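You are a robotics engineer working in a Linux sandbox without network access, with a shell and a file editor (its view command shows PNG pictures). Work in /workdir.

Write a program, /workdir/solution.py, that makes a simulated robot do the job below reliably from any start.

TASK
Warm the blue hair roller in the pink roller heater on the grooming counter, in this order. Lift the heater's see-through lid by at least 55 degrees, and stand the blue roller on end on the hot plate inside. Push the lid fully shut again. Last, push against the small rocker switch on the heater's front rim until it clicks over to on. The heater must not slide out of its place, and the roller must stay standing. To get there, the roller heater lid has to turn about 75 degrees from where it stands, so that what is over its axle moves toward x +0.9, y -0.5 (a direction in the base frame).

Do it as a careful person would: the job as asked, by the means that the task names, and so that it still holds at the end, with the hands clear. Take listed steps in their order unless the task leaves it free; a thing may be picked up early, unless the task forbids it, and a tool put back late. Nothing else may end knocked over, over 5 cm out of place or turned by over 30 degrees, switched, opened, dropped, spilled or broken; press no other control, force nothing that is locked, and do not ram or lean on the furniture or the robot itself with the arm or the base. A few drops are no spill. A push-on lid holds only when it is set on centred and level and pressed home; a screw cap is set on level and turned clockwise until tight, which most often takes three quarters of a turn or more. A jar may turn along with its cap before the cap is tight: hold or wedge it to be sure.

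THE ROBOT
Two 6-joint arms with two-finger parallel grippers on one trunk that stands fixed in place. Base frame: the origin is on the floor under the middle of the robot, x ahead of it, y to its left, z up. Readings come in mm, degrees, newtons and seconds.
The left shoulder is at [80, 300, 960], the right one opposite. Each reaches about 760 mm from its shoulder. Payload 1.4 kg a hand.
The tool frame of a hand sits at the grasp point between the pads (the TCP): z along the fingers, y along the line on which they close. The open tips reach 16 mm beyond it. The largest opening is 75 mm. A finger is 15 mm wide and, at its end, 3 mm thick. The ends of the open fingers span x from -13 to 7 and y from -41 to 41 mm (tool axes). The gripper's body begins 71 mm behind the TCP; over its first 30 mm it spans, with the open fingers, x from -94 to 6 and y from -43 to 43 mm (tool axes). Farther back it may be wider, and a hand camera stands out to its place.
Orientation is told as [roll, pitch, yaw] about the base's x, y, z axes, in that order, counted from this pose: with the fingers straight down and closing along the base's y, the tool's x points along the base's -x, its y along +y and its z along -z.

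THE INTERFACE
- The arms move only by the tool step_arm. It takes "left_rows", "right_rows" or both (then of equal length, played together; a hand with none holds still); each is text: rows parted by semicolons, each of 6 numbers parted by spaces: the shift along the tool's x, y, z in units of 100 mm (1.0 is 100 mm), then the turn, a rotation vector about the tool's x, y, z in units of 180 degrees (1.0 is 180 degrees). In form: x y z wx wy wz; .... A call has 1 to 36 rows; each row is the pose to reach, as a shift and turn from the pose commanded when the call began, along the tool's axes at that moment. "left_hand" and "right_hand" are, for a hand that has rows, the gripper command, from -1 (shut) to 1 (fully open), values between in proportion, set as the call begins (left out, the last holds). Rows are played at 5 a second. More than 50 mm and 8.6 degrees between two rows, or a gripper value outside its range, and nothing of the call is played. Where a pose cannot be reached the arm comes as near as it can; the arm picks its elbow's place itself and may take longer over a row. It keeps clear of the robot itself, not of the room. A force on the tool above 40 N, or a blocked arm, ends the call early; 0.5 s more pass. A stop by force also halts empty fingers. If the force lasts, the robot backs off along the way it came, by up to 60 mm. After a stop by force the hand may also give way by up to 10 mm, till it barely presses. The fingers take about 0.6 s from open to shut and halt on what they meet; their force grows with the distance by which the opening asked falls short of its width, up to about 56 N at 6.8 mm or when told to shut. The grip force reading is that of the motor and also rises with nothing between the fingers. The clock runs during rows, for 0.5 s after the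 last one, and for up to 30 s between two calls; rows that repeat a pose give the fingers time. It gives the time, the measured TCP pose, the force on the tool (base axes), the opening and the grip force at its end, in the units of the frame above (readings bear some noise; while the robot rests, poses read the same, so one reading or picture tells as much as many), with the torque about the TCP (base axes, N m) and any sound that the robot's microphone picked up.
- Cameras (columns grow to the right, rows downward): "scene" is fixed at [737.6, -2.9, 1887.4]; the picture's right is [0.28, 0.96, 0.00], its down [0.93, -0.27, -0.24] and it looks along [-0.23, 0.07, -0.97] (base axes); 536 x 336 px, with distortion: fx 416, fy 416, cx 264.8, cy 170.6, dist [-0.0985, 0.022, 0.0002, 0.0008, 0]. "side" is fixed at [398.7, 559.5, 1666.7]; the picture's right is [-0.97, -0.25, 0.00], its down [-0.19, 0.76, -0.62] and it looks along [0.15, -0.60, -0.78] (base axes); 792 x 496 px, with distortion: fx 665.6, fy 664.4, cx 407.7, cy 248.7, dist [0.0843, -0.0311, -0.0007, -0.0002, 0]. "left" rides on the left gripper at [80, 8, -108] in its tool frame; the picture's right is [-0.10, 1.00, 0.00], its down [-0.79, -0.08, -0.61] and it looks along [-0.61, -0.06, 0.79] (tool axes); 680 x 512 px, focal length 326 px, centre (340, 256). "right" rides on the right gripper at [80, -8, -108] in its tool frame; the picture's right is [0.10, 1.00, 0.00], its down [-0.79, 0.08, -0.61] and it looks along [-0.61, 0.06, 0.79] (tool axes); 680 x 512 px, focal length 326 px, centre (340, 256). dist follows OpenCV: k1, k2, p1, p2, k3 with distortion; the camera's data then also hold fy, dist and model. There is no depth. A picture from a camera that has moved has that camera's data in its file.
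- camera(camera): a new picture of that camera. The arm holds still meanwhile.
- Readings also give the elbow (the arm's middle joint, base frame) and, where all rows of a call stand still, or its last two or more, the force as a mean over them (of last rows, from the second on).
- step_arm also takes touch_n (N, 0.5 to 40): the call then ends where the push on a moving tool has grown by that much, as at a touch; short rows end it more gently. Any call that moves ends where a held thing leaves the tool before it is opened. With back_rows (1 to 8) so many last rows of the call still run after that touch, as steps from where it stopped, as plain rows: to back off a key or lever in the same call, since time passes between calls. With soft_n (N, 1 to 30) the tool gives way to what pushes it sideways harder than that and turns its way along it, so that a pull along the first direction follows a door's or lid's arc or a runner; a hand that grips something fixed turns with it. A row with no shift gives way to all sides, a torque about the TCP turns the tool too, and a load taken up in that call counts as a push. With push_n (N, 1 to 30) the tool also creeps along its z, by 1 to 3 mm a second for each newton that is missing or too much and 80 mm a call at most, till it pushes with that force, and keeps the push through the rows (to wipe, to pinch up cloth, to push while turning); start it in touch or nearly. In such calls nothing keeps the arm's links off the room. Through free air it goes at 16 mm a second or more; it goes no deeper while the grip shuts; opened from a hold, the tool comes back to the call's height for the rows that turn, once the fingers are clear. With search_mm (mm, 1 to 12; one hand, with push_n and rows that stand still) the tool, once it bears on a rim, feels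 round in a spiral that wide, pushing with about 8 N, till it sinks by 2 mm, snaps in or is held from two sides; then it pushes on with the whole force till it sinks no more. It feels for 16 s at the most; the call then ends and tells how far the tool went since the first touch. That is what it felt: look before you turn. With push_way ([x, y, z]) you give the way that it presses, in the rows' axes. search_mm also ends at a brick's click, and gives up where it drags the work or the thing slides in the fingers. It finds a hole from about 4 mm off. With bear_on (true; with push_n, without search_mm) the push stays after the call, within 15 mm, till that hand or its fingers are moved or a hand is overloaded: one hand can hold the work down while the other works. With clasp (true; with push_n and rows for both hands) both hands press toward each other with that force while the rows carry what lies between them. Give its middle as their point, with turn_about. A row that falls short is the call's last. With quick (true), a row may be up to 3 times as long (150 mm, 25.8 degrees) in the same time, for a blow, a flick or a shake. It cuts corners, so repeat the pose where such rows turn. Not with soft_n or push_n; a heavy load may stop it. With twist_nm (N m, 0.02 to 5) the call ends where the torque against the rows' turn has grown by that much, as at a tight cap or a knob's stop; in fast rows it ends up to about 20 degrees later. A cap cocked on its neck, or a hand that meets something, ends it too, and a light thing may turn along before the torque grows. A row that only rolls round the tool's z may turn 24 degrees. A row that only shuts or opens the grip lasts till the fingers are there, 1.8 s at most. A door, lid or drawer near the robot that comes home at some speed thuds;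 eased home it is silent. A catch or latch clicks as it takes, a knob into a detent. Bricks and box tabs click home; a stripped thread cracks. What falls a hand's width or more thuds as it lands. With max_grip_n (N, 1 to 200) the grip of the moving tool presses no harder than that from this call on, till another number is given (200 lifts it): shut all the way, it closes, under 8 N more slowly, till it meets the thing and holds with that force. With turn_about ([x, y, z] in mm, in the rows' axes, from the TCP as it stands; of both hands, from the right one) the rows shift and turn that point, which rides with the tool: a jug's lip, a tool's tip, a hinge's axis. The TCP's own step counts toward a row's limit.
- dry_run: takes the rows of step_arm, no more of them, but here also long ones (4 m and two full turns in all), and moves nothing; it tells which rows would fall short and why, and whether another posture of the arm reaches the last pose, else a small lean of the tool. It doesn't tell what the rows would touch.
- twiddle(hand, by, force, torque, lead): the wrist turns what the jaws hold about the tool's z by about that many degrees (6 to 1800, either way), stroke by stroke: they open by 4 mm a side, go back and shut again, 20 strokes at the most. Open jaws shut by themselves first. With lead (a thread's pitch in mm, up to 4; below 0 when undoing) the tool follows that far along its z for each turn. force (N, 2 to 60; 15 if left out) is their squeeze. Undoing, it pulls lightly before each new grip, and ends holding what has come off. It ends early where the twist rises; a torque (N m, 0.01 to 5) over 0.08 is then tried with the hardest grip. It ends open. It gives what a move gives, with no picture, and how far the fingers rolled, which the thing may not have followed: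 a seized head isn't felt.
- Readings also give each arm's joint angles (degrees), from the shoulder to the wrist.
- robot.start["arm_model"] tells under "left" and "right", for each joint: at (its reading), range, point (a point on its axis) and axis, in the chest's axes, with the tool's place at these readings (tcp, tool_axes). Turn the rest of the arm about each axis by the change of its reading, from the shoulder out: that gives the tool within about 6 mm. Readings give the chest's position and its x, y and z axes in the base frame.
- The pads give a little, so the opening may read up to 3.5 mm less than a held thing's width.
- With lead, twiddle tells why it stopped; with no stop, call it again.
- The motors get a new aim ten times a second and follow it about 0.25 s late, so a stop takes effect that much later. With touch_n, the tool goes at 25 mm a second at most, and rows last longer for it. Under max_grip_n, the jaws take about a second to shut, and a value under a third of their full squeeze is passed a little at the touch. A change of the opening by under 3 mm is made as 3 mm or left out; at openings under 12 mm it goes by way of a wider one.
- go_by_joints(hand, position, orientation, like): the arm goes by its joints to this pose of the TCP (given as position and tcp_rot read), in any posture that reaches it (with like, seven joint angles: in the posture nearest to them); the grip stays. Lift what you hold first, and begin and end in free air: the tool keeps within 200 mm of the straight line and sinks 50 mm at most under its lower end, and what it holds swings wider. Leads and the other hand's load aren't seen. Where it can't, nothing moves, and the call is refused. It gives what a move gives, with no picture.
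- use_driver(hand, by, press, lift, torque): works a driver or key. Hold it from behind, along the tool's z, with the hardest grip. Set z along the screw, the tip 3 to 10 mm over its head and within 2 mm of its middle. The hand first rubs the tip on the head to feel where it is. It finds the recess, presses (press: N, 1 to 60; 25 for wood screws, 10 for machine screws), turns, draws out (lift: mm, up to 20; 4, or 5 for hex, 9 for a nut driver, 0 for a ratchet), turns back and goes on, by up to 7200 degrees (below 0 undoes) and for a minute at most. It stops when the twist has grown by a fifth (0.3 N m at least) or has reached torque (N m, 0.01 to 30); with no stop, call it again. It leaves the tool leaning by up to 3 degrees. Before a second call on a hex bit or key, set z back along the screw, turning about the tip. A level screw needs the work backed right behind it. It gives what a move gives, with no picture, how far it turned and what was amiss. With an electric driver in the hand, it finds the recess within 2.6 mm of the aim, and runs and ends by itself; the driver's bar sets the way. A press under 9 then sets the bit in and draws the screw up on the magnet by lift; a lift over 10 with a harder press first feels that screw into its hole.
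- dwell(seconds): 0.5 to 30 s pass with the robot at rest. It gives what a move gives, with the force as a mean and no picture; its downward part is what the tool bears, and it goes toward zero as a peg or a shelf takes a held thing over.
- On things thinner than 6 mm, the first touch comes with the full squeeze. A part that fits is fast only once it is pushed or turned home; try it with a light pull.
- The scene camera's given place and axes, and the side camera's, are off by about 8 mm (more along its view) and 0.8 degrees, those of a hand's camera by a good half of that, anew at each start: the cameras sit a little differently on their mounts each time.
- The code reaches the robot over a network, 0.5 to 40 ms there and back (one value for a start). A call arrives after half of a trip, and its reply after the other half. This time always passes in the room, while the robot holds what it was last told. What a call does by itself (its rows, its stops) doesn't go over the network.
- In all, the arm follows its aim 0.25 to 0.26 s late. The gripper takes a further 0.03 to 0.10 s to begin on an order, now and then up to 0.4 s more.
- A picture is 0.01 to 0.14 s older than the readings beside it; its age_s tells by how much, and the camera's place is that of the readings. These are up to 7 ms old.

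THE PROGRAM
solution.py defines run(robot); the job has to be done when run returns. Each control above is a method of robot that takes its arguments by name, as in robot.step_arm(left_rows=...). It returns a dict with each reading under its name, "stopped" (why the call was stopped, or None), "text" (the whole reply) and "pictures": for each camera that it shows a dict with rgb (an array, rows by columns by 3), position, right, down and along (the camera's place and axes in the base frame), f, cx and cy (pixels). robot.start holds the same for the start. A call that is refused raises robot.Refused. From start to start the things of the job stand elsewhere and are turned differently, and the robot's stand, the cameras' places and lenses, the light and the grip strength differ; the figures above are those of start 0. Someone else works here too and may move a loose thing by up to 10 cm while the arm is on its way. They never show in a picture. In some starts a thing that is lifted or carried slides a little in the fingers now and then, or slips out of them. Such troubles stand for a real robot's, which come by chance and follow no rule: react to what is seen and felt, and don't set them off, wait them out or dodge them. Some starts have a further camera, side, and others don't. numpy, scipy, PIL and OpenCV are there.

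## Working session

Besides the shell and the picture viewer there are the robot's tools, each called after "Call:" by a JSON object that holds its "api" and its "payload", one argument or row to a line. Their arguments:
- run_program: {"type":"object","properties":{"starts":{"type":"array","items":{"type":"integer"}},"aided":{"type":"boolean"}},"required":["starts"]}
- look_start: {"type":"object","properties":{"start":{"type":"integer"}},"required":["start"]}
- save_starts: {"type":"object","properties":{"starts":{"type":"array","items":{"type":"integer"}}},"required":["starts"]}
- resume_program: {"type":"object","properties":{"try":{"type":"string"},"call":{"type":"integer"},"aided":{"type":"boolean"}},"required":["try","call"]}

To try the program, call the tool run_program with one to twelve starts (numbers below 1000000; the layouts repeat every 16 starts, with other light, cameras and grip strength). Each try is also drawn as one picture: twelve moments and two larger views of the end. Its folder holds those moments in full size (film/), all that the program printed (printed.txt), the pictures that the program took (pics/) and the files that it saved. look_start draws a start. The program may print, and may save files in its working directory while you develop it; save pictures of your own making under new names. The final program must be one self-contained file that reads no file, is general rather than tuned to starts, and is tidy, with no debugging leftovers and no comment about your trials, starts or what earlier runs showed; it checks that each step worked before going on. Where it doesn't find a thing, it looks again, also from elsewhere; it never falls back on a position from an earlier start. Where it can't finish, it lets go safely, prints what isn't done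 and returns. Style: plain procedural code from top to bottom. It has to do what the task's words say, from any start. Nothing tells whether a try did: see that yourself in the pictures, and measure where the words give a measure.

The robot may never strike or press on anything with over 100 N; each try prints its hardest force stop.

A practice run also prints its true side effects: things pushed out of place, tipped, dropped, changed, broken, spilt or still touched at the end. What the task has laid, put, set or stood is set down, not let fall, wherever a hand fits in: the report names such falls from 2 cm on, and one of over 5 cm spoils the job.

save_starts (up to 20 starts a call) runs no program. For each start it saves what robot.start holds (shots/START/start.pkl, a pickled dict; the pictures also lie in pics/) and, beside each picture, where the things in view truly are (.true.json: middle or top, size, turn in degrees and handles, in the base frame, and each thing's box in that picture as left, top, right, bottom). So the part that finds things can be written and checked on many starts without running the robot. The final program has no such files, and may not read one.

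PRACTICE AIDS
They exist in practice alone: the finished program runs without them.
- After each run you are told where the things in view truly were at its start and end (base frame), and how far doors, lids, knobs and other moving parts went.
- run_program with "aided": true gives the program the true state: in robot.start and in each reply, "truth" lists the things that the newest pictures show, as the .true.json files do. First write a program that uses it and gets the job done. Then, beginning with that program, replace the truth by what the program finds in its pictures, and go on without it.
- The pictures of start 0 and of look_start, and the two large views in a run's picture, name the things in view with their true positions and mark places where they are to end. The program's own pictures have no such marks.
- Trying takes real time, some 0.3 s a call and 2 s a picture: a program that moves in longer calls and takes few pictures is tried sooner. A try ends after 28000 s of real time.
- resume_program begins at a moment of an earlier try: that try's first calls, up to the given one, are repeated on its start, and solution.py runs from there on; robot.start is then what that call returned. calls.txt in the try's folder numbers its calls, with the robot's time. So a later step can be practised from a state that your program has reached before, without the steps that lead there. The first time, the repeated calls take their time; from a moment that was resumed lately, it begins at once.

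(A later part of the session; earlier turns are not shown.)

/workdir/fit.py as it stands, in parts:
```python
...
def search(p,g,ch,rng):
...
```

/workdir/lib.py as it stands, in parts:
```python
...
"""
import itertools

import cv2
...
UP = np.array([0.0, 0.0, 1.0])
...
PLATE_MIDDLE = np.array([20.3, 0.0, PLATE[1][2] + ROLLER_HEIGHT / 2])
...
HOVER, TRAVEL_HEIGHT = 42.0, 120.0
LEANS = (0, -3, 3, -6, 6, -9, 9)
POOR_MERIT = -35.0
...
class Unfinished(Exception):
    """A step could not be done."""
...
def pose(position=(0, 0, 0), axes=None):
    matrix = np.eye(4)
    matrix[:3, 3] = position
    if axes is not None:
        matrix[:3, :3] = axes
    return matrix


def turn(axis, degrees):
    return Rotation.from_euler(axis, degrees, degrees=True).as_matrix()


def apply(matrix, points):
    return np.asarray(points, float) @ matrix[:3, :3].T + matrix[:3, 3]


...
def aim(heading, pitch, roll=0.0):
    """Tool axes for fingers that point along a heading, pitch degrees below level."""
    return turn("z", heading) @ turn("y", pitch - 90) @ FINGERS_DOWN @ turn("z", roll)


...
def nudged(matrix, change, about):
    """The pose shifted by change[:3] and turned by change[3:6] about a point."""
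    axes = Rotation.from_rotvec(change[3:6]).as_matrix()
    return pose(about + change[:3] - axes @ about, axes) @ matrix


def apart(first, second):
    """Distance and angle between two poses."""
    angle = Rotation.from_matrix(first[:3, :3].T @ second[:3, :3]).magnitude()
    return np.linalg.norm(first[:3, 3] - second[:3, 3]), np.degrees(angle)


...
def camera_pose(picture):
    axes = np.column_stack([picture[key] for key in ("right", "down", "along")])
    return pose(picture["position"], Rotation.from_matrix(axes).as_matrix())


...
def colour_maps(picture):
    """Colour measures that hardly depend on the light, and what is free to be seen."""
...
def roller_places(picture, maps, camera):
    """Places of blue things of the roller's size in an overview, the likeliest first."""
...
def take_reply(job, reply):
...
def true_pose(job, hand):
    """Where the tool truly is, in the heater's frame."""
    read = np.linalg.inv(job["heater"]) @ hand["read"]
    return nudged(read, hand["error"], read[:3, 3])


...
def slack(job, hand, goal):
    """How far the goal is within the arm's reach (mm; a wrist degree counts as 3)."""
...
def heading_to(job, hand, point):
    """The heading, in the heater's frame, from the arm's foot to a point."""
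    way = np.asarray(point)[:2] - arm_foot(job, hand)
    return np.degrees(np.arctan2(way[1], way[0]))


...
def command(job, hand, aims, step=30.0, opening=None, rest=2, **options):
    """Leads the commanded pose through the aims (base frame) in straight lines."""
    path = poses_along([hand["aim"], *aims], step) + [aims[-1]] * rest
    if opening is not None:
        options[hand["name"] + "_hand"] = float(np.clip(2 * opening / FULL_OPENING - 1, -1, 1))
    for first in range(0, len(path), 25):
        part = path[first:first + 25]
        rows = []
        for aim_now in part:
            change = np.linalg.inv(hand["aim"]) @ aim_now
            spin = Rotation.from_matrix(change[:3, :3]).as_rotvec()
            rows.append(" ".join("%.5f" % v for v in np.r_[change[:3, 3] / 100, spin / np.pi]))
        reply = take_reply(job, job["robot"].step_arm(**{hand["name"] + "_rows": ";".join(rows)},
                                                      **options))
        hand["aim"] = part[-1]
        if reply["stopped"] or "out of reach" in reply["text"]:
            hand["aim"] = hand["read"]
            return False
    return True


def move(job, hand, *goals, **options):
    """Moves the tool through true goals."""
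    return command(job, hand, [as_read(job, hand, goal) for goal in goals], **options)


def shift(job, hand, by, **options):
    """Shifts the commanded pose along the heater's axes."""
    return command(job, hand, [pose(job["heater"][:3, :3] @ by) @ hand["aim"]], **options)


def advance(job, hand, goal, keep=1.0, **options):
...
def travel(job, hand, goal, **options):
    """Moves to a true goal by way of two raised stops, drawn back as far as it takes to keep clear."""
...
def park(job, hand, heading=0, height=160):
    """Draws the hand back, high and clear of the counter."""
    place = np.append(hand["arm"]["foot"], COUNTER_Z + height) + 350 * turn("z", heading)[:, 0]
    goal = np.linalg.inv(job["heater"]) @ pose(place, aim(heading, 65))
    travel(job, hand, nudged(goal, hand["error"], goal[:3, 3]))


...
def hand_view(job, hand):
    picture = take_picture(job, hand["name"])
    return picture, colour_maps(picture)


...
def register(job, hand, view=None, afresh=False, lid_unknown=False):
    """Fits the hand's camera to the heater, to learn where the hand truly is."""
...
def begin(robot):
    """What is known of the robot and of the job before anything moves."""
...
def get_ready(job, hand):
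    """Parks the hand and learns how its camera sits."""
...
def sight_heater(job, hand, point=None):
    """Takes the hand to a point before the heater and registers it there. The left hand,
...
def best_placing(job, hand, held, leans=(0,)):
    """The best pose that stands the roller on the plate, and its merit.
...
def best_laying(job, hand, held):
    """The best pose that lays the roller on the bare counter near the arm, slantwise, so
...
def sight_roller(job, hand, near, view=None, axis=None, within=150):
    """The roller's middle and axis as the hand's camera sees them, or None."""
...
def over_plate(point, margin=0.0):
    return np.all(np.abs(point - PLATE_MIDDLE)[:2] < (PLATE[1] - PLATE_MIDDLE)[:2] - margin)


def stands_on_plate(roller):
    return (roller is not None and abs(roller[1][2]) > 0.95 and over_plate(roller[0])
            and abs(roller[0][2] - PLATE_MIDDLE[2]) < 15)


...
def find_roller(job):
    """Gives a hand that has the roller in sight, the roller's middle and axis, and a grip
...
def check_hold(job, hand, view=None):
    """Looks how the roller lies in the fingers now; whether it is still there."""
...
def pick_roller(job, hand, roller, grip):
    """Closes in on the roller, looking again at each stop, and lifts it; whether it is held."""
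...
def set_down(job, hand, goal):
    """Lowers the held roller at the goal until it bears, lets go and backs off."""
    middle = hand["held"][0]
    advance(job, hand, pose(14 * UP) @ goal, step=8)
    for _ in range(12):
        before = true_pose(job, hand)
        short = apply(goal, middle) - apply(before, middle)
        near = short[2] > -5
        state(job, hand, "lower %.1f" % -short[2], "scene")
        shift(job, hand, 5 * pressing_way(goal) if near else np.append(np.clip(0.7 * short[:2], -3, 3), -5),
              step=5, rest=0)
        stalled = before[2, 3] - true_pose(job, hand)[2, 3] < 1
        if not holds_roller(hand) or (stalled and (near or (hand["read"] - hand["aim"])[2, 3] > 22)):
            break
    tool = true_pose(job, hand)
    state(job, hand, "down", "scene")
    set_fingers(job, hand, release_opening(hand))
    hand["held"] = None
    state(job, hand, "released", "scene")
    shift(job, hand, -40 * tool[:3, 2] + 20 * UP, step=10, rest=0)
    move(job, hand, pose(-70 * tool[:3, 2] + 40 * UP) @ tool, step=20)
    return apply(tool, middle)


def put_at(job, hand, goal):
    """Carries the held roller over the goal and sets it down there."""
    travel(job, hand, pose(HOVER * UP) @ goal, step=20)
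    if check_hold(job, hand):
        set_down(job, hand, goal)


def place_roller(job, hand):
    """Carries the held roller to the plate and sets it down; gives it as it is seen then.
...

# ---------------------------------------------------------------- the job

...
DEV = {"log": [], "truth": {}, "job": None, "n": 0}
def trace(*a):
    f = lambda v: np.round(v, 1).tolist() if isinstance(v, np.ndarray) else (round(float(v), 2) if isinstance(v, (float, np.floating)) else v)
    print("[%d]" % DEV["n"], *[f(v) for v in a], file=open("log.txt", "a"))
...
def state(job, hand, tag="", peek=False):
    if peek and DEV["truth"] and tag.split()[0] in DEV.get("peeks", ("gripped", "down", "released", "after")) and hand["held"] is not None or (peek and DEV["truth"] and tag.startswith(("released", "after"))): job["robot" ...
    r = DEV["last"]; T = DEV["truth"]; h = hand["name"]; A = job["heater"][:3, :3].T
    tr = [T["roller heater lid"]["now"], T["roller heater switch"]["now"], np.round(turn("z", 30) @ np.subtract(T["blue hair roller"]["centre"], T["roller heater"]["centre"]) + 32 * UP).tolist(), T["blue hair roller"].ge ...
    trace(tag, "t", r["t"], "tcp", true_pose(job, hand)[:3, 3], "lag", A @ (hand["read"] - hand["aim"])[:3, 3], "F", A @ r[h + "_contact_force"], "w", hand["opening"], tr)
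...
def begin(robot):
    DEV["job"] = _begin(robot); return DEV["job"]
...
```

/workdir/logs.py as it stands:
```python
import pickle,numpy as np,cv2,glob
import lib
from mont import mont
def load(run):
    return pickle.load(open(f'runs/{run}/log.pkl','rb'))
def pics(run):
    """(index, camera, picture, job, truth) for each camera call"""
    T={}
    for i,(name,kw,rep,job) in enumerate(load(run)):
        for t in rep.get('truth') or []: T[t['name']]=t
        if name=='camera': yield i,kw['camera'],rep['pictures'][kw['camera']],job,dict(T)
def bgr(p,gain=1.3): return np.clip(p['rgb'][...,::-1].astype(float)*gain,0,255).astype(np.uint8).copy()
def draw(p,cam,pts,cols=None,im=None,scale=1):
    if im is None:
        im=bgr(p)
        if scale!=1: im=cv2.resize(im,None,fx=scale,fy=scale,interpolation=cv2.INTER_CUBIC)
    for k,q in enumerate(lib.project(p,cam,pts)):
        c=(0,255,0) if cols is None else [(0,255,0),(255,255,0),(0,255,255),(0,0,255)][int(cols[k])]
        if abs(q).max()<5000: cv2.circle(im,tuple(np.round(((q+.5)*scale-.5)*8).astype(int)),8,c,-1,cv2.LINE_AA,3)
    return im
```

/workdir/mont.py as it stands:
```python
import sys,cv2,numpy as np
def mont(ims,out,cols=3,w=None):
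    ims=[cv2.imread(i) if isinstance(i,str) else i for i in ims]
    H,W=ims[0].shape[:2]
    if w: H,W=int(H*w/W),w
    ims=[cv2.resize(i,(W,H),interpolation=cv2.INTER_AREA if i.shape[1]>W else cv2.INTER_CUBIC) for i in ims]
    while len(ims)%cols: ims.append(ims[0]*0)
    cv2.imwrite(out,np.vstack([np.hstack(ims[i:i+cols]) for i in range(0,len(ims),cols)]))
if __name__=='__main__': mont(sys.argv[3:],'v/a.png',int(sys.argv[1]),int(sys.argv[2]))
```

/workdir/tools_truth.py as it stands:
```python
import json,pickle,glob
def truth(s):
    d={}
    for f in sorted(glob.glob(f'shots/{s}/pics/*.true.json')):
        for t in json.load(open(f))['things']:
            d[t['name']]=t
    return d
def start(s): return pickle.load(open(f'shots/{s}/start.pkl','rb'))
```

```bash
cd /workdir && python3 - <<'E'
from logs import *
from lib import *
for run,rng in (('019_start26',range(78,98)),('019_start29',range(84,100)),('019_start31',range(84,100))):
    L=load(run)
    print(run)
    for i in rng:
        n,kw,rep,job=L[i]
        if n!='step_arm': continue
        h=L[i+1][3]['hands']['left']
        d=np.degrees(Rotation.from_matrix(h['aim'][:3,:3].T@h['read'][:3,:3]).as_rotvec())
        print(i,np.round((h['read']-h['aim'])[:3,3],1),np.round(d,1),rep['left_joint angles'],np.round(h['aim'][:3,3]),np.round(slack(L[i+1][3],h,nudged(np.linalg.inv(job['heater'])@h['aim'],h['error'],(np.linalg.inv(job['heater'])@h['aim'])[:3,3])),1))
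print(L[0][2]['arm_model']['left'])
E
```

```text
019_start26
78 [ -0.5   1.3 -12.1] [ 0.2  1.1 -0.1] [21.7, 32.1, 0.0, 84.6, -2.3, 92.3, 0.1] [ 627.   81. 1000.] 93.8
80 [-1.6  0.1  5.2] [ 0.4 -0.6 -0.2] [14.6, 38.9, 0.0, 72.0, 3.2, 92.5, -1.0] [680. 147. 991.] 63.4
82 [-0.2 -0.8  8.5] [ 0.1 -0.8  0. ] [14.6, 41.2, 0.0, 74.6, -1.2, 92.7, -0.9] [682. 147. 958.] 71.1
83 [-1.  -0.6  5.7] [ 0.  -0.4  0. ] [14.6, 41.2, 0.0, 76.0, -2.4, 92.7, -0.9] [681. 148. 953.] 73.9
84 [-0.3 -0.9 10.3] [ 0.1 -0.9  0. ] [14.6, 41.4, 0.0, 76.3, -3.2, 92.6, -0.9] [681. 148. 948.] 75.2
85 [ 1.2 -1.4 12.2] [ 0.1 -1.4 -0. ] [14.5, 41.6, 0.0, 77.1, -4.7, 92.5, -0.9] [681. 148. 943.] 77.2
86 [ 3.9 -1.9 17.5] [ 0.1 -2.3 -0.1] [14.5, 41.6, 0.0, 77.8, -6.4, 92.5, -0.9] [680. 148. 938.] 79.9
87 [ 7.7 -2.8 22. ] [ 0.  -3.3 -0.1] [14.5, 41.6, 0.0, 78.6, -8.3, 92.5, -0.9] [677. 149. 933.] 83.7
88 [11.1 -3.5 26.9] [ 0.1 -4.6 -0.2] [14.5, 41.4, 0.0, 80.2, -10.8, 92.5, -0.9] [674. 150. 928.] 88.1
89 [0. 0. 0.] [0. 0. 0.] [14.5, 41.3, 0.0, 80.2, -11.3, 92.5, -0.9] [686. 146. 957.] 84.4
90 [ -8.7   2.3 -33.2] [0.1 0.5 0.1] [14.7, 31.5, 0.0, 95.4, -16.2, 92.6, -0.9] [650. 154. 993.] 107.0
91 [ -8.4   2.5 -31.8] [0.1 0.5 0.2] [14.7, 23.4, 0.0, 99.8, -11.9, 92.6, -0.9] [ 622.  160. 1023.] 118.2
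93 [-13.1   2.8 -35.5] [ 0.1  1.5 -0.2] [6.5, 13.0, 0.0, 97.0, 26.5, 82.3, -7.7] [ 532.  228. 1021.] 104.3
95 [-13.2   7.1 -27.6] [ 0.8  0.1 -0.6] [13.8, 30.6, 0.0, 102.2, -34.3, 78.0, -92.9] [ 676.  153. 1059.] 74.2
96 [-12.8   6.7 -23.8] [-0.1  0.1 -0.4] [14.0, 30.6, 0.0, 100.4, -33.5, 78.1, -92.9] [ 679.  151. 1066.] 74.2
97 [-13.1   6.2 -24.4] [-0.1 -0.  -0.3] [14.1, 30.7, 0.0, 98.7, -31.9, 78.1, -92.9] [ 683.  149. 1073.] 74.3
019_start29
85 [-0.5 -2.7  0.3] [ 0.  -0.3  0.3] [21.0, 59.4, 0.0, 50.7, -0.1, 90.3, 0.8] [722.  48. 942.] 26.5
86 [ 1.5 -4.1  4.9] [ 0.2 -0.9  0.2] [21.0, 59.4, 0.0, 51.4, -1.4, 90.0, 0.9] [721.  50. 937.] 28.9
87 [ 3.5 -5.5  9.9] [ 0.5 -1.9  0.2] [20.9, 58.9, 0.0, 53.1, -3.6, 89.7, 0.8] [719.  51. 932.] 32.0
88 [ 5.  -7.1 15.3] [ 0.6 -3.   0.2] [20.9, 58.3, 0.0, 55.2, -6.1, 89.6, 0.9] [717.  53. 927.] 35.2
89 [ 6.9 -8.5 19.6] [ 0.7 -3.5  0.2] [20.8, 58.2, 0.0, 56.0, -7.3, 89.4, 0.8] [716.  54. 922.] 38.2
90 [ 7.9 -9.8 24.3] [ 0.8 -4.5  0.2] [20.8, 57.6, 0.0, 58.0, -9.8, 89.3, 0.8] [714.  56. 917.] 41.3
91 [0. 0. 0.] [0. 0. 0.] [20.9, 57.5, 0.0, 58.1, -10.6, 89.3, 0.8] [722.  44. 946.] 38.3
92 [ -7.6   9.7 -36.8] [0.2 0.7 0.4] [20.1, 45.7, 0.0, 80.2, -20.2, 88.5, 0.2] [688.  58. 979.] 67.4
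93 [ -7.5   9.2 -32.1] [0.3 0.4 0.2] [19.9, 36.8, 0.0, 87.7, -18.4, 88.2, 0.4] [ 661.   71. 1005.] 84.9
95 [ -8.5  11.5 -36.9] [ 0.   1.2 -0.1] [15.6, 29.0, 0.0, 75.1, 31.4, 84.1, -4.5] [ 582.  131. 1025.] 48.0
97 [ -9.1  13.2 -25.4] [ 0.3  0.1 -0.4] [20.3, 46.8, 0.0, 80.8, -36.5, 77.8, -90.4] [ 718.   55. 1060.] 68.1
98 [-10.1  14.4 -23.1] [-0.4  0.  -0.2] [20.4, 46.7, 0.0, 79.5, -35.9, 77.8, -90.4] [ 720.   52. 1067.] 63.0
99 [ -9.6  15.9 -20.6] [-0.7  0.  -0.1] [20.6, 47.0, 0.0, 77.2, -34.2, 78.0, -90.4] [ 723.   48. 1073.] 57.4
019_start31
85 [-1.3 -1.8  3.4] [ 0.4 -0.7 -0.1] [15.2, 40.3, 0.0, 69.2, 6.7, 94.4, 1.9] [680. 146. 987.] 57.4
87 [ 0.9 -0.1  5. ] [ 0.1 -0.2  0.2] [14.2, 40.8, 0.0, 74.8, -0.2, 93.4, 2.6] [679. 151. 960.] 73.3
88 [2.1 0.4 6.9] [ 0.1 -0.3  0.2] [14.3, 40.9, 0.0, 75.5, -1.0, 93.4, 2.7] [677. 150. 955.] 76.1
89 [1.7 0.7 5.5] [ 0.1 -0.1  0.2] [14.4, 40.9, 0.0, 76.7, -2.1, 93.5, 2.7] [676. 149. 950.] 78.7
90 [1.3 0.9 7. ] [ 0.2 -0.3  0.2] [14.4, 40.9, 0.0, 77.7, -3.3, 93.5, 2.7] [676. 149. 945.] 80.1
91 [ 4.6  0.2 10.3] [ 0.2 -1.4  0.2] [14.4, 40.9, 0.0, 79.0, -5.7, 93.5, 2.7] [674. 149. 940.] 83.7
92 [ 7.2 -0.8 15.1] [ 0.3 -2.5  0.1] [14.4, 40.7, 0.0, 80.3, -7.9, 93.5, 2.7] [672. 150. 935.] 87.2
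93 [2.  0.5 5.5] [-0.1 -0.9  0.1] [14.5, 40.7, 0.0, 81.2, -7.2, 93.7, 2.8] [672. 150. 935.] 87.2
94 [ 4.8  0.3 -5.7] [-0.1 -0.   0.1] [14.5, 31.9, 0.0, 88.7, -5.0, 93.7, 2.8] [637. 158. 973.] 108.6
95 [ 2.7  1.5 -5.6] [-0.1  0.2  0.1] [14.4, 23.7, 0.0, 91.7, -2.1, 93.5, 2.6] [ 617.  163. 1021.] 114.8
97 [-3.2  0.1 -7.1] [-0.1  0.8 -0.1] [6.1, 15.4, 0.0, 88.6, 32.4, 82.2, -5.7] [ 534.  231. 1017.] 102.7
99 [-1.3  1.6 -0.4] [ 0.3  0.2 -0.6] [15.1, 29.9, 0.0, 96.6, -28.1, 81.8, -91.0] [ 671.  154. 1056.] 79.4
{'at': [0.3, 26.68, 0.0, 93.19, 59.83, 90.33, -0.17], 'range': [[-148.0, 173.0], [-88.0, 118.0], [0.0, 0.0], [2.0, 175.0], [-88.0, 88.0], [2.0, 178.0], [-118.0, 118.0]], 'point': [[60.0, 300.0, -40.9], [80.0, 299.9, 0.0], [80.0, 299.9, 0.0], [198.6, 299.2, 235.9], [440.9, 298.0, 165.9], [480.8, 297.8, 92.1], [441.5, 298.2, 56.6]], 'axis': [[0.0, 0.0, -1.0], [0.0052, 1.0, 0.0], [0.0, 0.0, 0.0], [0.0052, 1.0, 0.0], [0.0052, 1.0, 0.0], [1.0, -0.0052, 0.0052], [-0.0053, -0.0058, 1.0]], 'slides': [False, False, False, False, False, False, False], 'tcp': [398.2, 299.3, -74.6], 'tool_axes': [[-1.0, 0.0083, -0.0052], [0.0082, 1.0, 0.0058], [0.0053, 0.0058, -1.0]]}
```

```bash
cd /workdir && ls start0/pics shots/0 shots/0/pics; cat shots/0/pics/*scene*.true.json | python3 -c "
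import json,sys
d=json.load(sys.stdin)
for t in (d if isinstance(d,list) else d.get('things',d)):
    if any(k in t['name'] for k in ('roller','plate')): print(t)
"
```

```text
shots/0:
pics
start.pkl

shots/0/pics:
000_left.json
000_left.png
000_left.true.json
000_right.json
000_right.png
000_right.true.json
000_scene.json
000_scene.png
000_scene.true.json
000_side.json
000_side.png
000_side.true.json

start0/pics:
000_left.json
000_left.png
000_right.json
000_right.png
000_scene.json
000_scene.png
000_side.json
000_side.png
{'name': 'roller heater lid', 'centre': [683.0, 148.0, 950.0], 'handles': [[620.0, 184.0, 937.0]], 'moves': 'turns', 'axis': [0.5, 0.87, 0.0], 'pivot': [740.0, 116.0, 916.0], 'now': -0.0, 'shut_open': [0.0, 95.0], 'box': [268, 194, 381, 273]}
{'name': 'blue hair roller', 'centre': [633.0, -43.0, 878.0], 'size': [36.0, 36.0, 57.0], 'yaw': -76.0, 'tilt': 0, 'foot_top_z': [850.0, 907.0], 'box': [229, 229, 246, 246]}
{'name': 'roller heater hot plate', 'top': [684.0, 148.0, 889.0], 'size': [216.0, 112.0], 'yaw': -120.0}
{'name': 'roller heater switch', 'centre': [569.0, 116.0, 889.0], 'handles': [[570.0, 116.0, 892.0]], 'moves': 'turns', 'axis': [-0.5, -0.87, 0.0], 'pivot': [568.0, 116.0, 885.0], 'now': -12.0, 'shut_open': [-12.0, 12.0], 'box': [290, 188, 297, 198]}
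{'name': 'roller heater', 'centre': [667.0, 158.0, 882.0], 'size': [240.0, 170.0, 65.0], 'yaw': -120.0, 'tilt': 0, 'foot_top_z': [850.0, 915.0], 'box': [266, 184, 377, 275]}
```

View /workdir/start0/pics/000_side.png

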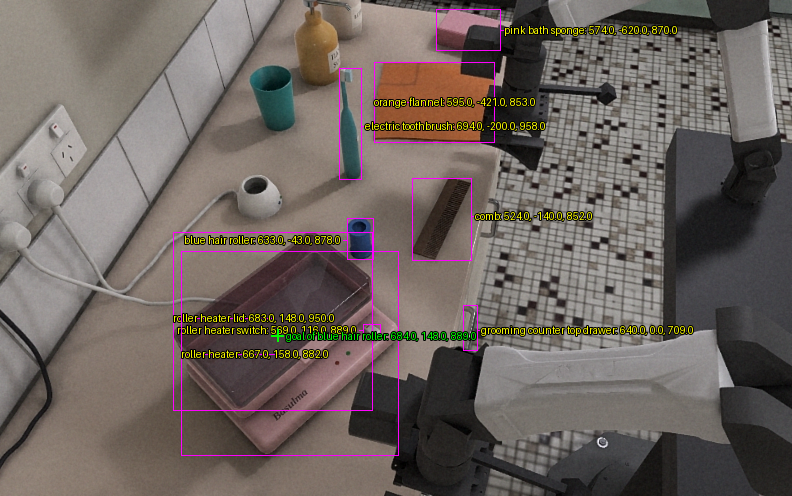

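```bash
cd /workdir && cat build.py; cat e_drop.py; cat > e_sync.py <<'E'
def run(robot):
    job = begin(robot)
    hand = job["hands"]["left"]
    for h in job["hands"].values(): get_ready(job, h)
    def rep(tag):
        r = DEV["last"]
        trace(tag, "t", r["t"], "pos", hand["read"][:3, 3], "lag", (hand["read"] - hand["aim"])[:3, 3], apart(hand["read"], hand["aim"])[1], r["left_joint angles"])
    def sync():
        r = DEV["last"]
        try:
            at = hand["read"]
            take_reply(job, robot.go_by_joints(hand="left", position=r["left_position"], orientation=r["left_tcp_rot"], like=r["left_joint angles"]))
            hand["aim"] = at
            trace(DEV["last"]["text"].replace("\n", " | ")[:500])
        except robot.Refused as e:
            trace("refused", str(e))
        rep("synced")
    rep("parked"); sync()
    move(job, hand, pose((700, 300, 300), aim(0, 40))); rep("near"); sync()
    move(job, hand, pose((900, 300, 300), aim(0, 40))); rep("far"); sync()
    move(job, hand, pose((600, 300, 300), aim(0, 40))); rep("back")
    move(job, hand, pose((450, 300, 300), aim(0, 40, 100)), pose((450, 300, 300), aim(0, 40, 140))); rep("rolled"); sync()
    move(job, hand, pose((450, 300, 300), aim(0, 40))); rep("back")
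    move(job, hand, pose((350, 300, 300), aim(0, 125))); rep("pitched"); sync()
    move(job, hand, pose((450, 300, 300), aim(0, 40))); rep("back")
E
python3 build.py e_sync.py
```

```text
import sys,re,glob
mode=sys.argv[1]
parts=sorted(glob.glob('src/[a-z]_*.py'))
s=''.join(open(f).read() for f in parts)
if mode=='final':
    import ast
    lines=s.split('\n'); drop=set()
    for n in ast.walk(ast.parse(s)):
        if isinstance(n,ast.Expr) and isinstance(n.value,ast.Call) and getattr(n.value.func,'id','') in('trace','state'):
            drop|=set(range(n.lineno-1,n.end_lineno))
    s='\n'.join(l for i,l in enumerate(lines) if i not in drop).rstrip('\n')+'\n'
else:
    if mode!='dev': s+=open(mode).read()
    s+=open('src/dev.py').read()
open(sys.argv[2] if len(sys.argv)>2 else 'solution.py','w').write(s); compile(s,'x','exec')

# ---- experiment: let the roller fall once on its way
_place_roller = place_roller
def place_roller(job, hand):
    if DEV.get("dropped"): return _place_roller(job, hand)
    DEV["dropped"] = True
    rng = np.random.default_rng(int(abs(job["robot"].start["pictures"]["scene"]["position"][0]) * 10))
    goal = best_placing(job, hand, hand["held"], LEANS)[0]
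    hover = pose(HOVER * UP) @ goal
    before = pose(-100 * unit(goal[:3, 2] * [1, 1, 0]) + 25 * UP) @ hover
    here = true_pose(job, hand)
    path = poses_along([here, pose((0, 0, 60)) @ here, before, hover], 12)
    k = int(len(path) * rng.uniform(*DROP_AT))
    tilt = pose(axes=Rotation.from_rotvec(np.radians([0, rng.uniform(-10, 10), rng.choice([-1, 1]) * DROP_TILT])).as_matrix())
    move(job, hand, *path[2:k:3], path[k] @ tilt, rest=0)
    set_fingers(job, hand, 45)
    trace("note dropped at", np.round(true_pose(job, hand)[:3, 3]))
    set_fingers(job, hand, 0)
    check_hold(job, hand)
    state(job, hand, "after drop", "scene")
DROP_AT, DROP_TILT = (0.1, 0.75), 30
def close_lid(job, hand): raise Unfinished("experiment over")
```

Call:
{"api": "run_program", "payload": {
  "starts": [0]
}}

```text
start 0: the program ran to its end; ended at 25 s after 14 calls; force stops 0; side effects: none; picture: runs/020_start0/film.png
truly, at the start (base frame, mm): roller heater lid middle [683.0, 148.0, 950.0], turned to -0.0 degrees (shut 0.0, open 95.0); blue hair roller middle [633.0, -43.0, 878.0], turned -76.0 degrees; roller heater hot plate top [684.0, 148.0, 889.0], turned -120.0 degrees; roller heater switch middle [569.0, 116.0, 889.0], turned to -12.0 degrees (shut -12.0, open 12.0); comb middle [524.0, -140.0, 852.0], turned -98.0 degrees; orange flannel middle [595.0, -421.0, 853.0], its own corners [[464.0, -334.0, 853.0], [506.0, -548.0, 853.0], [722.0, -506.0, 853.0], [680.0, -292.0, 853.0]], 100% lying open; roller heater middle [667.0, 158.0, 882.0], turned -120.0 degrees; electric toothbrush middle [694.0, -200.0, 958.0], turned -90.0 degrees; hair dryer middle [727.0, 490.0, 889.0], turned -90.0 degrees; pink bath sponge middle [574.0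, -620.0, 870.0]; grooming counter top drawer middle [640.0, 0.0, 709.0], slid to 0.0 (shut 0.0, open 336.0)
truly, at the end (base frame, mm): roller heater lid middle [683.0, 148.0, 950.0], turned to -0.0 degrees (shut 0.0, open 95.0); blue hair roller middle [633.0, -43.0, 878.0], turned -76.0 degrees; roller heater hot plate top [684.0, 148.0, 889.0], turned -120.0 degrees; roller heater switch middle [569.0, 116.0, 889.0], turned to -12.0 degrees (shut -12.0, open 12.0); comb middle [524.0, -140.0, 852.0], turned -98.0 degrees; orange flannel middle [595.0, -421.0, 853.0], its own corners [[464.0, -334.0, 853.0], [506.0, -548.0, 853.0], [722.0, -506.0, 853.0], [680.0, -292.0, 853.0]], 100% lying open; electric toothbrush middle [694.0, -200.0, 958.0], turned -90.0 degrees; pink bath sponge middle [574.0, -620.0, 870.0]; roller heater middle [667.0, 158.0, 882.0], turned -120.0 degrees; hair dryer middle [727.0, 490.0, 889.0], turned -90.0 degrees; hand soap pump head middle [821.0, -450.0, 1004.0], slid to -0.0 (shut 0.0, open 16.0)
truly, parts that move: roller heater lid turns from 0 (shut) to 95 (open) degrees: -0 at the start, -0 to -0 on the way, -0 at the end; roller heater switch turns from -12 (shut) to 12 (open) degrees: -12 at the start, -12 to -12 on the way, -12 at the end; grooming counter top drawer slides from 0 (shut) to 336 (open) mm: 0 at the start, 0 to 0 on the way, 0 at the end; hand soap pump head slides from 0 (shut) to 16 (open) mm: -0 at the start, -0 to -0 on the way, -0 at the end; counter power point third switch turns from -12 (shut) to 12 (open) degrees: 12 at the start, 12 to 12 on the way, 12 at the end
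```

```bash
cd /workdir && cut -c1-420 runs/020_start0/log.txt
```

```text
[2] parked t 5.3 pos [410.0, 299.0, 1008.7] lag [0.2, -1.0, -1.3] 0.58 [0.0, 4.1, 0.0, 94.6, 56.7, 89.7, -0.2]
[3] t: 6.0 | left_position: [410.0, 299.1, 1008.7] | left_tcp_rot: [-0.3, -24.6, -0.2] | left_contact_force: [-0.2, -0.2, -0.2] | left_ft_torque: [0.01, -0.01, 0.02] | left_width: 75.1 | left_finger_force: 0.1 | left_joint angles: [0.0, 4.1, 0.0, 94.6, 56.8, 89.6, -0.2] | left_elbow: [99.2, 300.0, 1223.1] | right_position: [410.8, -300.2, 1009.0] | right_tcp_rot: [0.2, -24.7, 0.0] | right_contact_force: [3.1, 0.0, 1.
[3] synced t 6.0 pos [410.0, 299.1, 1008.7] lag [0.0, 0.1, 0.0] 0.11 [0.0, 4.1, 0.0, 94.6, 56.8, 89.6, -0.2]
[4]    >> None ["left hand out of reach, approached as far as the arm can: row 7 (row 7: the arm can't take that pose from this posture; short by 10.0 mm and 1.0 degrees)"]
[4] near t 7.9 pos [583.2, 299.6, 1089.4] lag [0.0, 0.0, 0.0] 0.0 [-0.1, 46.0, 0.0, 18.5, 76.2, 89.7, -0.1]
[5] t: 8.7 | left_position: [581.5, 299.4, 1083.3] | left_tcp_rot: [-0.3, -38.1, 0.0] | left_contact_force: [5.5, -0.5, 2.7] | left_ft_torque: [-0.01, 0.11, -0.01] | left_width: 75.1 | left_finger_force: 0.1 | left_joint angles: [0.0, 46.2, 0.0, 19.1, 76.6, 89.7, 0.0] | left_elbow: [270.1, 299.9, 1143.0] | right_position: [410.8, -300.2, 1008.9] | right_tcp_rot: [0.2, -24.6, 0.0] | right_contact_force: [2.5, 0.4, 1.0
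[5] synced t 8.7 pos [581.5, 299.4, 1083.3] lag [-1.7, -0.2, -6.1] 1.2 [0.0, 46.2, 0.0, 19.1, 76.6, 89.7, 0.0]
[6]    >> None ["left hand out of reach, approached as far as the arm can: row 1 (row 1: the arm can't take that pose from this posture; short by 27.0 mm and 1.0 degrees)"]
[6] far t 9.4 pos [585.2, 300.0, 1084.6] lag [0.0, 0.0, 0.0] 0.0 [-0.1, 46.2, 0.0, 19.3, 75.6, 89.7, -0.1]
[7] t: 10.2 | left_position: [584.6, 299.7, 1091.9] | left_tcp_rot: [-0.3, -40.0, 0.0] | left_contact_force: [-0.6, -1.0, 1.7] | left_ft_torque: [0.05, -0.02, -0.02] | left_width: 75.1 | left_finger_force: 0.1 | left_joint angles: [-0.1, 46.3, 0.0, 17.5, 76.3, 89.7, -0.1] | left_elbow: [270.7, 299.9, 1142.0] | right_position: [410.7, -300.2, 1008.9] | right_tcp_rot: [0.2, -24.6, 0.0] | right_contact_force: [3.5, -2.2
[7] synced t 10.2 pos [584.6, 299.7, 1091.9] lag [-0.6, -0.3, 7.3] 1.1 [-0.1, 46.3, 0.0, 17.5, 76.3, 89.7, -0.1]
[8]    >> None ["left hand out of reach, approached as far as the arm can: row 2 (row 2: the arm can't take that pose from this posture; short by 24.0 mm and 4.0 degrees)"]
[8] back t 11.1 pos [589.0, 299.3, 1108.2] lag [0.0, 0.0, 0.0] 0.0 [0.0, 45.0, 0.0, 17.4, 74.2, 89.7, 0.0]
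[9]    >> None ['left hand out of reach, approached as far as the arm can: row 20 (row 20: joint 6 at its end (1 is at the shoulder); short by 1.0 mm and 3.0 degrees)']
[9] rolled t 15.6 pos [450.4, 298.4, 1146.9] lag [0.0, 0.0, 0.0] 0.0 [8.9, -14.2, 0.0, 101.5, 44.2, 96.9, -117.4]
[10] t: 16.3 | left_position: [450.5, 298.3, 1146.8] | left_tcp_rot: [43.6, 24.5, -113.3] | left_contact_force: [0.3, -0.3, 0.4] | left_ft_torque: [0.02, 0.0, -0.02] | left_width: 75.1 | left_finger_force: 0.1 | left_joint angles: [8.9, -14.2, 0.0, 101.5, 44.3, 96.9, -117.4] | left_elbow: [15.8, 306.9, 1216.1] | right_position: [410.6, -300.2, 1008.8] | right_tcp_rot: [0.2, -24.6, 0.0] | right_contact_force: [2.5, -0
[10] synced t 16.3 pos [450.5, 298.3, 1146.8] lag [0.1, -0.1, -0.1] 0.14 [8.9, -14.2, 0.0, 101.5, 44.3, 96.9, -117.4]
[11] back t 21.1 pos [449.5, 300.8, 1149.7] lag [-0.5, 0.8, -0.3] 0.73 [0.1, -2.5, 0.0, 79.4, 53.0, 90.4, -0.6]
[12]    >> None ['left hand out of reach, approached as far as the arm can: row 4 (row 4: joint 4 at its end (1 is at the shoulder); short by 7.0 mm and 6.0 degrees)']
[12] pitched t 22.4 pos [424.3, 300.6, 1150.1] lag [0.0, 0.0, 0.0] 0.0 [0.0, 15.8, 0.0, 46.8, 87.3, 90.2, -0.2]
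[13] t: 23.1 | left_position: [424.2, 300.5, 1150.2] | left_tcp_rot: [0.4, -30.2, -0.4] | left_contact_force: [-1.0, -0.2, -1.9] | left_ft_torque: [0.01, 0.03, -0.02] | left_width: 75.1 | left_finger_force: 0.2 | left_joint angles: [0.1, 15.7, 0.0, 46.9, 87.2, 90.2, -0.3] | left_elbow: [150.8, 299.9, 1214.2] | right_position: [410.4, -300.2, 1008.7] | right_tcp_rot: [0.2, -24.6, 0.0] | right_contact_force: [3.0, -0.1
[13] synced t 23.1 pos [424.2, 300.5, 1150.2] lag [-0.1, -0.1, 0.1] 0.1 [0.1, 15.7, 0.0, 46.9, 87.2, 90.2, -0.3]
[14] back t 24.6 pos [451.5, 299.8, 1148.7] lag [1.5, -0.2, -1.3] 0.41 [0.0, -1.8, 0.0, 78.7, 53.5, 89.9, -0.1]
```

```bash
cd /workdir && cat t36.py; python3 build.py dev lib.py; cat > t38.py <<'E'
# roller as seen in the left hand's front views after it was placed
import sys,glob,re
from logs import *
from lib import *
import lib
lib.trace=lambda *a:None
for d in sorted(sum([glob.glob('runs/%s_start*'%r) for r in sys.argv[1:]],[])):
    run=d[5:]; L=load(run); txt=open(d+'/log.txt').read()
    m=re.search(r'\[(\d+)\] left standing',txt)
    if not m: continue
    out=[]
    for n,lid in re.findall(r'\[(\d+)\] lid (\S+)',txt):
        n=int(n)
        if n<int(m.group(1)) or n+1>=len(L): continue
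        job=L[n+1][3]; h=job['hands']['left']; h['read']=L[n][3]['hands']['left']['read']
        p=L[n][2]['pictures']['left']; maps=colour_maps(p)
        r=sight_roller(job,h,PLATE_MIDDLE,(p,maps))
        out.append('%d L%s %s'%(n,lid,'None' if r is None else ('%s %s z%.2f'%('OK' if stands_on_plate(r) else 'BAD',np.round(r[0]).astype(int).tolist(),abs(r[1][2])))))
    print(run,' | '.join(out[:4]))
E
python3 t38.py 013 014 018 019
```

```text
from logs import *
from lib import *
import lib,glob
lib.trace=lambda *a:None
ims=[]
for d in sorted(glob.glob('runs/01[34]_*')):
    L=load(d[5:]); row=[]
    gi=[i for i,x in enumerate(L) if x[1].get('max_grip_n')][-1]
    for i,(name,kw,rep,job) in enumerate(L):
        if i>gi and name=='camera' and kw['camera']=='left' and i+1<len(L):
            j=L[i+1][3]; h=j['hands']['left']; h['read']=job['hands']['left']['read']
            p=rep['pictures']['left']; m=colour_maps(p)
            s=sight_roller(j,h,np.array([10,-50,67]),(p,m))
            row.append('%d:%s'%(j['lid'],'-' if s is None else '%d,%d,%d|%.2f'%(*s[0],abs(s[1][2]))))
            if j['lid']<1 and len(ims)<6 and row[-2][0]!='0':
                im=bgr(p); 
                for b in blue_patches(m,100): cv2.drawContours(im,[b.astype(np.int32)[:,None]],-1,(0,255,255),1)
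                ims.append(im)
    print(d[5:],*row[:5])
mont(ims,'v/a.png',3,420)
013_start10 60 L73.5 OK [10, -79, 67] z1.00 | 75 L38.0 OK [11, -79, 66] z1.00 | 92 L0.0 None | 94 L0.0 None
013_start11 81 L75.0 OK [2, -36, 69] z1.00 | 95 L38.0 OK [10, -37, 67] z1.00 | 112 L0.0 None | 114 L0.0 OK [14, -35, 66] z1.00
013_start12 65 L73.5 OK [7, -66, 68] z1.00 | 79 L39.0 OK [13, -67, 66] z1.00 | 96 L0.0 None | 98 L0.0 BAD [82, -77, 64] z0.08
013_start13 81 L74.5 OK [16, -76, 66] z1.00 | 95 L34.5 OK [5, -73, 68] z1.00 | 112 L0.0 OK [19, -75, 63] z1.00 | 114 L0.0 BAD [106, -71, 69] z0.02
013_start14 77 L79.0 OK [20, -77, 67] z1.00 | 91 L38.5 OK [23, -77, 67] z1.00 | 108 L0.0 None | 110 L0.0 BAD [37, -77, 69] z0.16
013_start15 66 L75.0 OK [18, -78, 66] z1.00 | 80 L38.0 OK [12, -77, 68] z1.00 | 97 L0.0 None | 99 L0.0 None
013_start16 63 L76.5 OK [16, -77, 68] z1.00 | 77 L43.5 OK [15, -77, 67] z1.00 | 94 L0.0 None | 96 L0.0 BAD [64, -72, 70] z0.49
013_start17 80 L75.5 OK [19, -57, 67] z1.00 | 94 L39.0 OK [20, -57, 67] z1.00 | 111 L0.0 None | 113 L0.0 None
014_start18 67 L74.5 OK [14, -75, 67] z1.00 | 83 L37.0 OK [12, -75, 67] z1.00 | 100 L0.0 None | 102 L0.0 BAD [95, -68, 65] z0.22
014_start19 68 L75.0 OK [5, -46, 68] z1.00 | 82 L42.0 OK [15, -47, 66] z1.00 | 99 L0.0 None | 101 L0.0 OK [19, -44, 65] z1.00
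014_start20 75 L75.0 OK [7, -58, 67] z1.00 | 89 L38.5 OK [9, -58, 67] z1.00 | 106 L0.0 OK [23, -60, 61] z1.00 | 108 L0.0 BAD [27, -62, 75] z0.17
014_start22 66 L75.5 OK [5, -75, 68] z1.00 | 80 L35.5 OK [7, -75, 67] z1.00 | 97 L0.0 OK [14, -75, 62] z1.00 | 99 L0.0 BAD [140, -63, 46] z0.03
014_start23 66 L75.5 OK [14, -67, 68] z1.00 | 80 L34.5 OK [18, -67, 67] z1.00 | 97 L0.0 None | 99 L0.0 None
014_start24 62 L74.5 OK [14, -79, 66] z1.00 | 76 L39.5 OK [13, -79, 66] z1.00 | 93 L0.0 None | 95 L0.0 BAD [139, -81, 55] z0.37
014_start25 64 L75.5 OK [0, -75, 67] z1.00 | 79 L37.0 OK [5, -77, 65] z1.00 | 96 L0.0 OK [5, -76, 65] z1.00 | 98 L0.0 None
014_start28 66 L74.5 OK [7, -66, 68] z1.00 | 80 L38.5 OK [4, -66, 69] z1.00 | 97 L0.0 None | 99 L0.0 None
018_start26 64 L75.0 OK [12, -77, 67] z1.00 | 80 L75.0 OK [14, -77, 66] z1.00 | 96 L75.0 OK [10, -76, 67] z1.00 | 112 L75.0 OK [13, -77, 67] z1.00
018_start27 67 L73.5 OK [3, -46, 70] z1.00 | 95 L73.5 OK [12, -1, 71] z1.00 | 97 L74.0 OK [19, 0, 68] z1.00 | 111 L39.5 OK [21, 0, 68] z1.00
018_start29 74 L75.5 OK [5, -76, 69] z1.00 | 84 L75.5 OK [6, -76, 68] z1.00 | 94 L75.5 OK [9, -76, 67] z1.00 | 104 L75.5 OK [9, -77, 67] z1.00
018_start30 76 L74.0 OK [3, -80, 67] z1.00 | 92 L74.0 OK [5, -80, 67] z1.00 | 104 L74.0 OK [7, -81, 66] z1.00 | 120 L74.0 OK [4, -80, 67] z1.00
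019_start26 64 L75.5 OK [6, -77, 67] z1.00 | 94 L77.5 OK [10, 3, 71] z1.00 | 111 L42.0 None | 128 L68.5 BAD [84, 7, 56] z1.00
019_start29 67 L74.5 OK [10, -65, 68] z1.00 | 96 L73.5 OK [46, -1, 64] z1.00 | 113 L41.5 OK [48, -1, 62] z1.00 | 130 L66.5 BAD [53, -4, 69] z0.48
019_start30 63 L75.0 OK [5, -77, 67] z1.00 | 93 L74.5 OK [-22, 1, 79] z1.00 | 107 L41.0 OK [16, 2, 68] z1.00 | 124 L0.0 OK [-3, 63, 66] z1.00
019_start31 70 L75.5 OK [6, -76, 68] z1.00 | 98 L76.0 OK [14, 3, 68] z1.00 | 112 L38.5 OK [20, 3, 67] z1.00 | 129 L0.0 None
019_start34 66 L75.5 OK [12, -77, 67] z1.00 | 94 L75.0 OK [16, -6, 68] z1.00 | 109 L38.0 OK [14, -6, 69] z1.00 | 126 L0.0 None
```

```bash
cd /workdir && cp -r src old/src_019 && python3 - <<'E'
import re
def sub(f,a,b,n=1):
    s=open(f).read(); assert s.count(a)>=1,(f,a); open(f,'w').write(s.replace(a,b,n))
sub('src/c_arm.py','''        hand["aim"] = part[-1]
        if reply["stopped"] or "out of reach" in reply["text"]:
            hand["aim"] = hand["read"]
            return False
    return True
''','''        if reply["stopped"] or "out of reach" in reply["text"]:
            hand["aim"] = hand["read"]
            if not reply["stopped"]:
                stay_put(job, hand["name"], reply)
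            return False
        hand["aim"] = part[-1]
    return True


def stay_put(job, name, reply):
    """Commands the pose as read; a row that fell short leaves the commanded pose unknown."""
    with contextlib.suppress(job["robot"].Refused):
        job["robot"].go_by_joints(hand=name, position=reply[name + "_position"],
                                  orientation=reply[name + "_tcp_rot"],
                                  like=reply[name + "_joint angles"])
''')
sub('src/a_head.py','import itertools\n','import contextlib\nimport itertools\n')
s=open('src/e_roller.py').read()
i=s.index('def place_roller'); j=s.index('# ---------------------------------------------------------------- the job')
s=s[:i]+'''def place_roller(job, hand):
    """Carries the held roller to the plate; whether it got there and was set down.
    Held so that it cannot be stood up, it is laid down for a better grip instead."""
    goal, merit = best_placing(job, hand, hand["held"], LEANS)
    trace("placing", merit, goal[:3, 3], goal[:3, 2])
    if merit < POOR_MERIT:
        laying = best_laying(job, hand, hand["held"])
        put_at(job, hand, hand["taken_at"] if laying is None else laying)
        return False
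    hover = pose(HOVER * UP) @ goal
    heading = heading_to(job, hand, goal[:3, 3])
    before_heater = pose(hover[:3, 3] + turn("z", heading) @ (-100, 0, 25), aim(heading, 33))
    if not over_plate(true_pose(job, hand)[:3, 3], -30):
        travel(job, hand, before_heater, step=20)
        view = hand_view(job, hand)
        known = register(job, hand, view, afresh=True)
        if not check_hold(job, hand, view):
            return False
        if not known:
            put_at(job, hand, hand["taken_at"])
            return False
        state(job, hand, "carry")
    move(job, hand, hover, step=20)
    view = hand_view(job, hand)
    register(job, hand, view)
    if not check_hold(job, hand, view):
        return False
    set_down(job, hand, best_placing(job, hand, hand["held"], LEANS)[0])
    return True


def load_roller(job):
    """Takes the roller from wherever it is, until the left hand sees it stand on the plate.
    One that has fallen onto the plate is taken again and set down."""
    left, misses = job["hands"]["left"], 0
    for attempt in range(10):
        found, placed = find_roller(job), False
        if found is not None:
            hand, roller, grip = found
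            placed = pick_roller(job, hand, roller, grip) and place_roller(job, hand)
            park(job, hand)
        if placed or found is None or attempt > 3:
            if stands_on_plate(sight_roller(job, left, PLATE_MIDDLE, sight_heater(job, left))):
                return
            park(job, left)
        misses += found is None
        if misses == 3:
            break
    raise Unfinished("no hand gets the roller to stand on the hot plate")


'''+s[j:]
s=s.replace('''    move(job, hand, pose(-70 * tool[:3, 2] + 40 * UP) @ tool, step=20)
    return apply(tool, middle)
''','''    move(job, hand, pose(-70 * tool[:3, 2] + 40 * UP) @ tool, step=20)
''')
open('src/e_roller.py','w').write(s)
E
cat > t39.py <<'E'
from tools_truth import *
import lib
from lib import *
lib.trace=lambda *a:None
for s in list(range(16))+list(range(100,140)):
    st=start(s); out=[]
    for c in ('scene','side'):
        if c in st['pictures']:
            p=st['pictures'][c]; out.append(len(roller_places(p,colour_maps(p),camera_pose(p))))
    print(s,out,end=' ')
E
python3 build.py dev lib.py; python3 t39.py; cat runs/019_start30/calls.txt | sed -n '105,126p' | cut -c1-100; ls runs/019_start30/film
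```

```text
0 [1, 1] 1 [1, 1] 2 [1, 1] 3 [1, 1] 4 [1, 1] 5 [1, 1] 6 [1, 1] 7 [1, 1] 8 [1, 1] 9 [1, 1] 10 [1, 1] 11 [1, 1] 12 [1, 1] 13 [1, 1] 14 [1, 1] 15 [1, 1] 100 [1, 1] 101 [1, 1] 102 [1, 1] 103 [1, 1] 104 [1, 1] 105 [1, 1] 106 [1, 1] 107 [1, 1] 108 [1, 1] 109 [1, 1] 110 [1, 1] 111 [1, 1] 112 [1, 1] 113 [1, 1] 114 [1, 1] 115 [1, 1] 116 [1, 1] 117 [1, 1] 118 [1, 1] 119 [1, 1] 120 [1, 1] 121 [1, 1] 122 [1, 1] 123 [1, 1] 124 [1, 1] 125 [1, 1] 126 [1, 1] 127 [1, 1] 128 [1, 1] 129 [1, 1] 130 [1, 1] 131 [1, 1] 132 [1, 1] 133 [1, 1] 134 [1, 1] 135 [1, 1] 136 [1, 1] 137 [1, 1] 138 [1, 1] 139 [1, 1] 105 145.0 s step_arm
106 147.8 s step_arm
107 147.8 s camera
108 152.4 s step_arm
109 154.1 s step_arm
110 155.2 s step_arm
111 156.3 s step_arm
112 157.5 s step_arm
113 158.6 s step_arm
114 159.7 s step_arm
115 162.6 s step_arm
116 165.5 s step_arm
117 168.5 s step_arm
118 169.6 s step_arm
119 170.7 s step_arm
120 171.8 s step_arm
121 172.9 s step_arm
122 174.6 s step_arm
123 176.6 s step_arm
124 176.6 s camera
125 179.5 s step_arm
126 179.5 s camera
00_0s.png
01_13s.png
02_29s.png
03_42s.png
04_64s.png
05_80s.png
06_87s.png
07_103s.png
08_125s.png
09_152s.png
10_182s.png
11_203s.png
```

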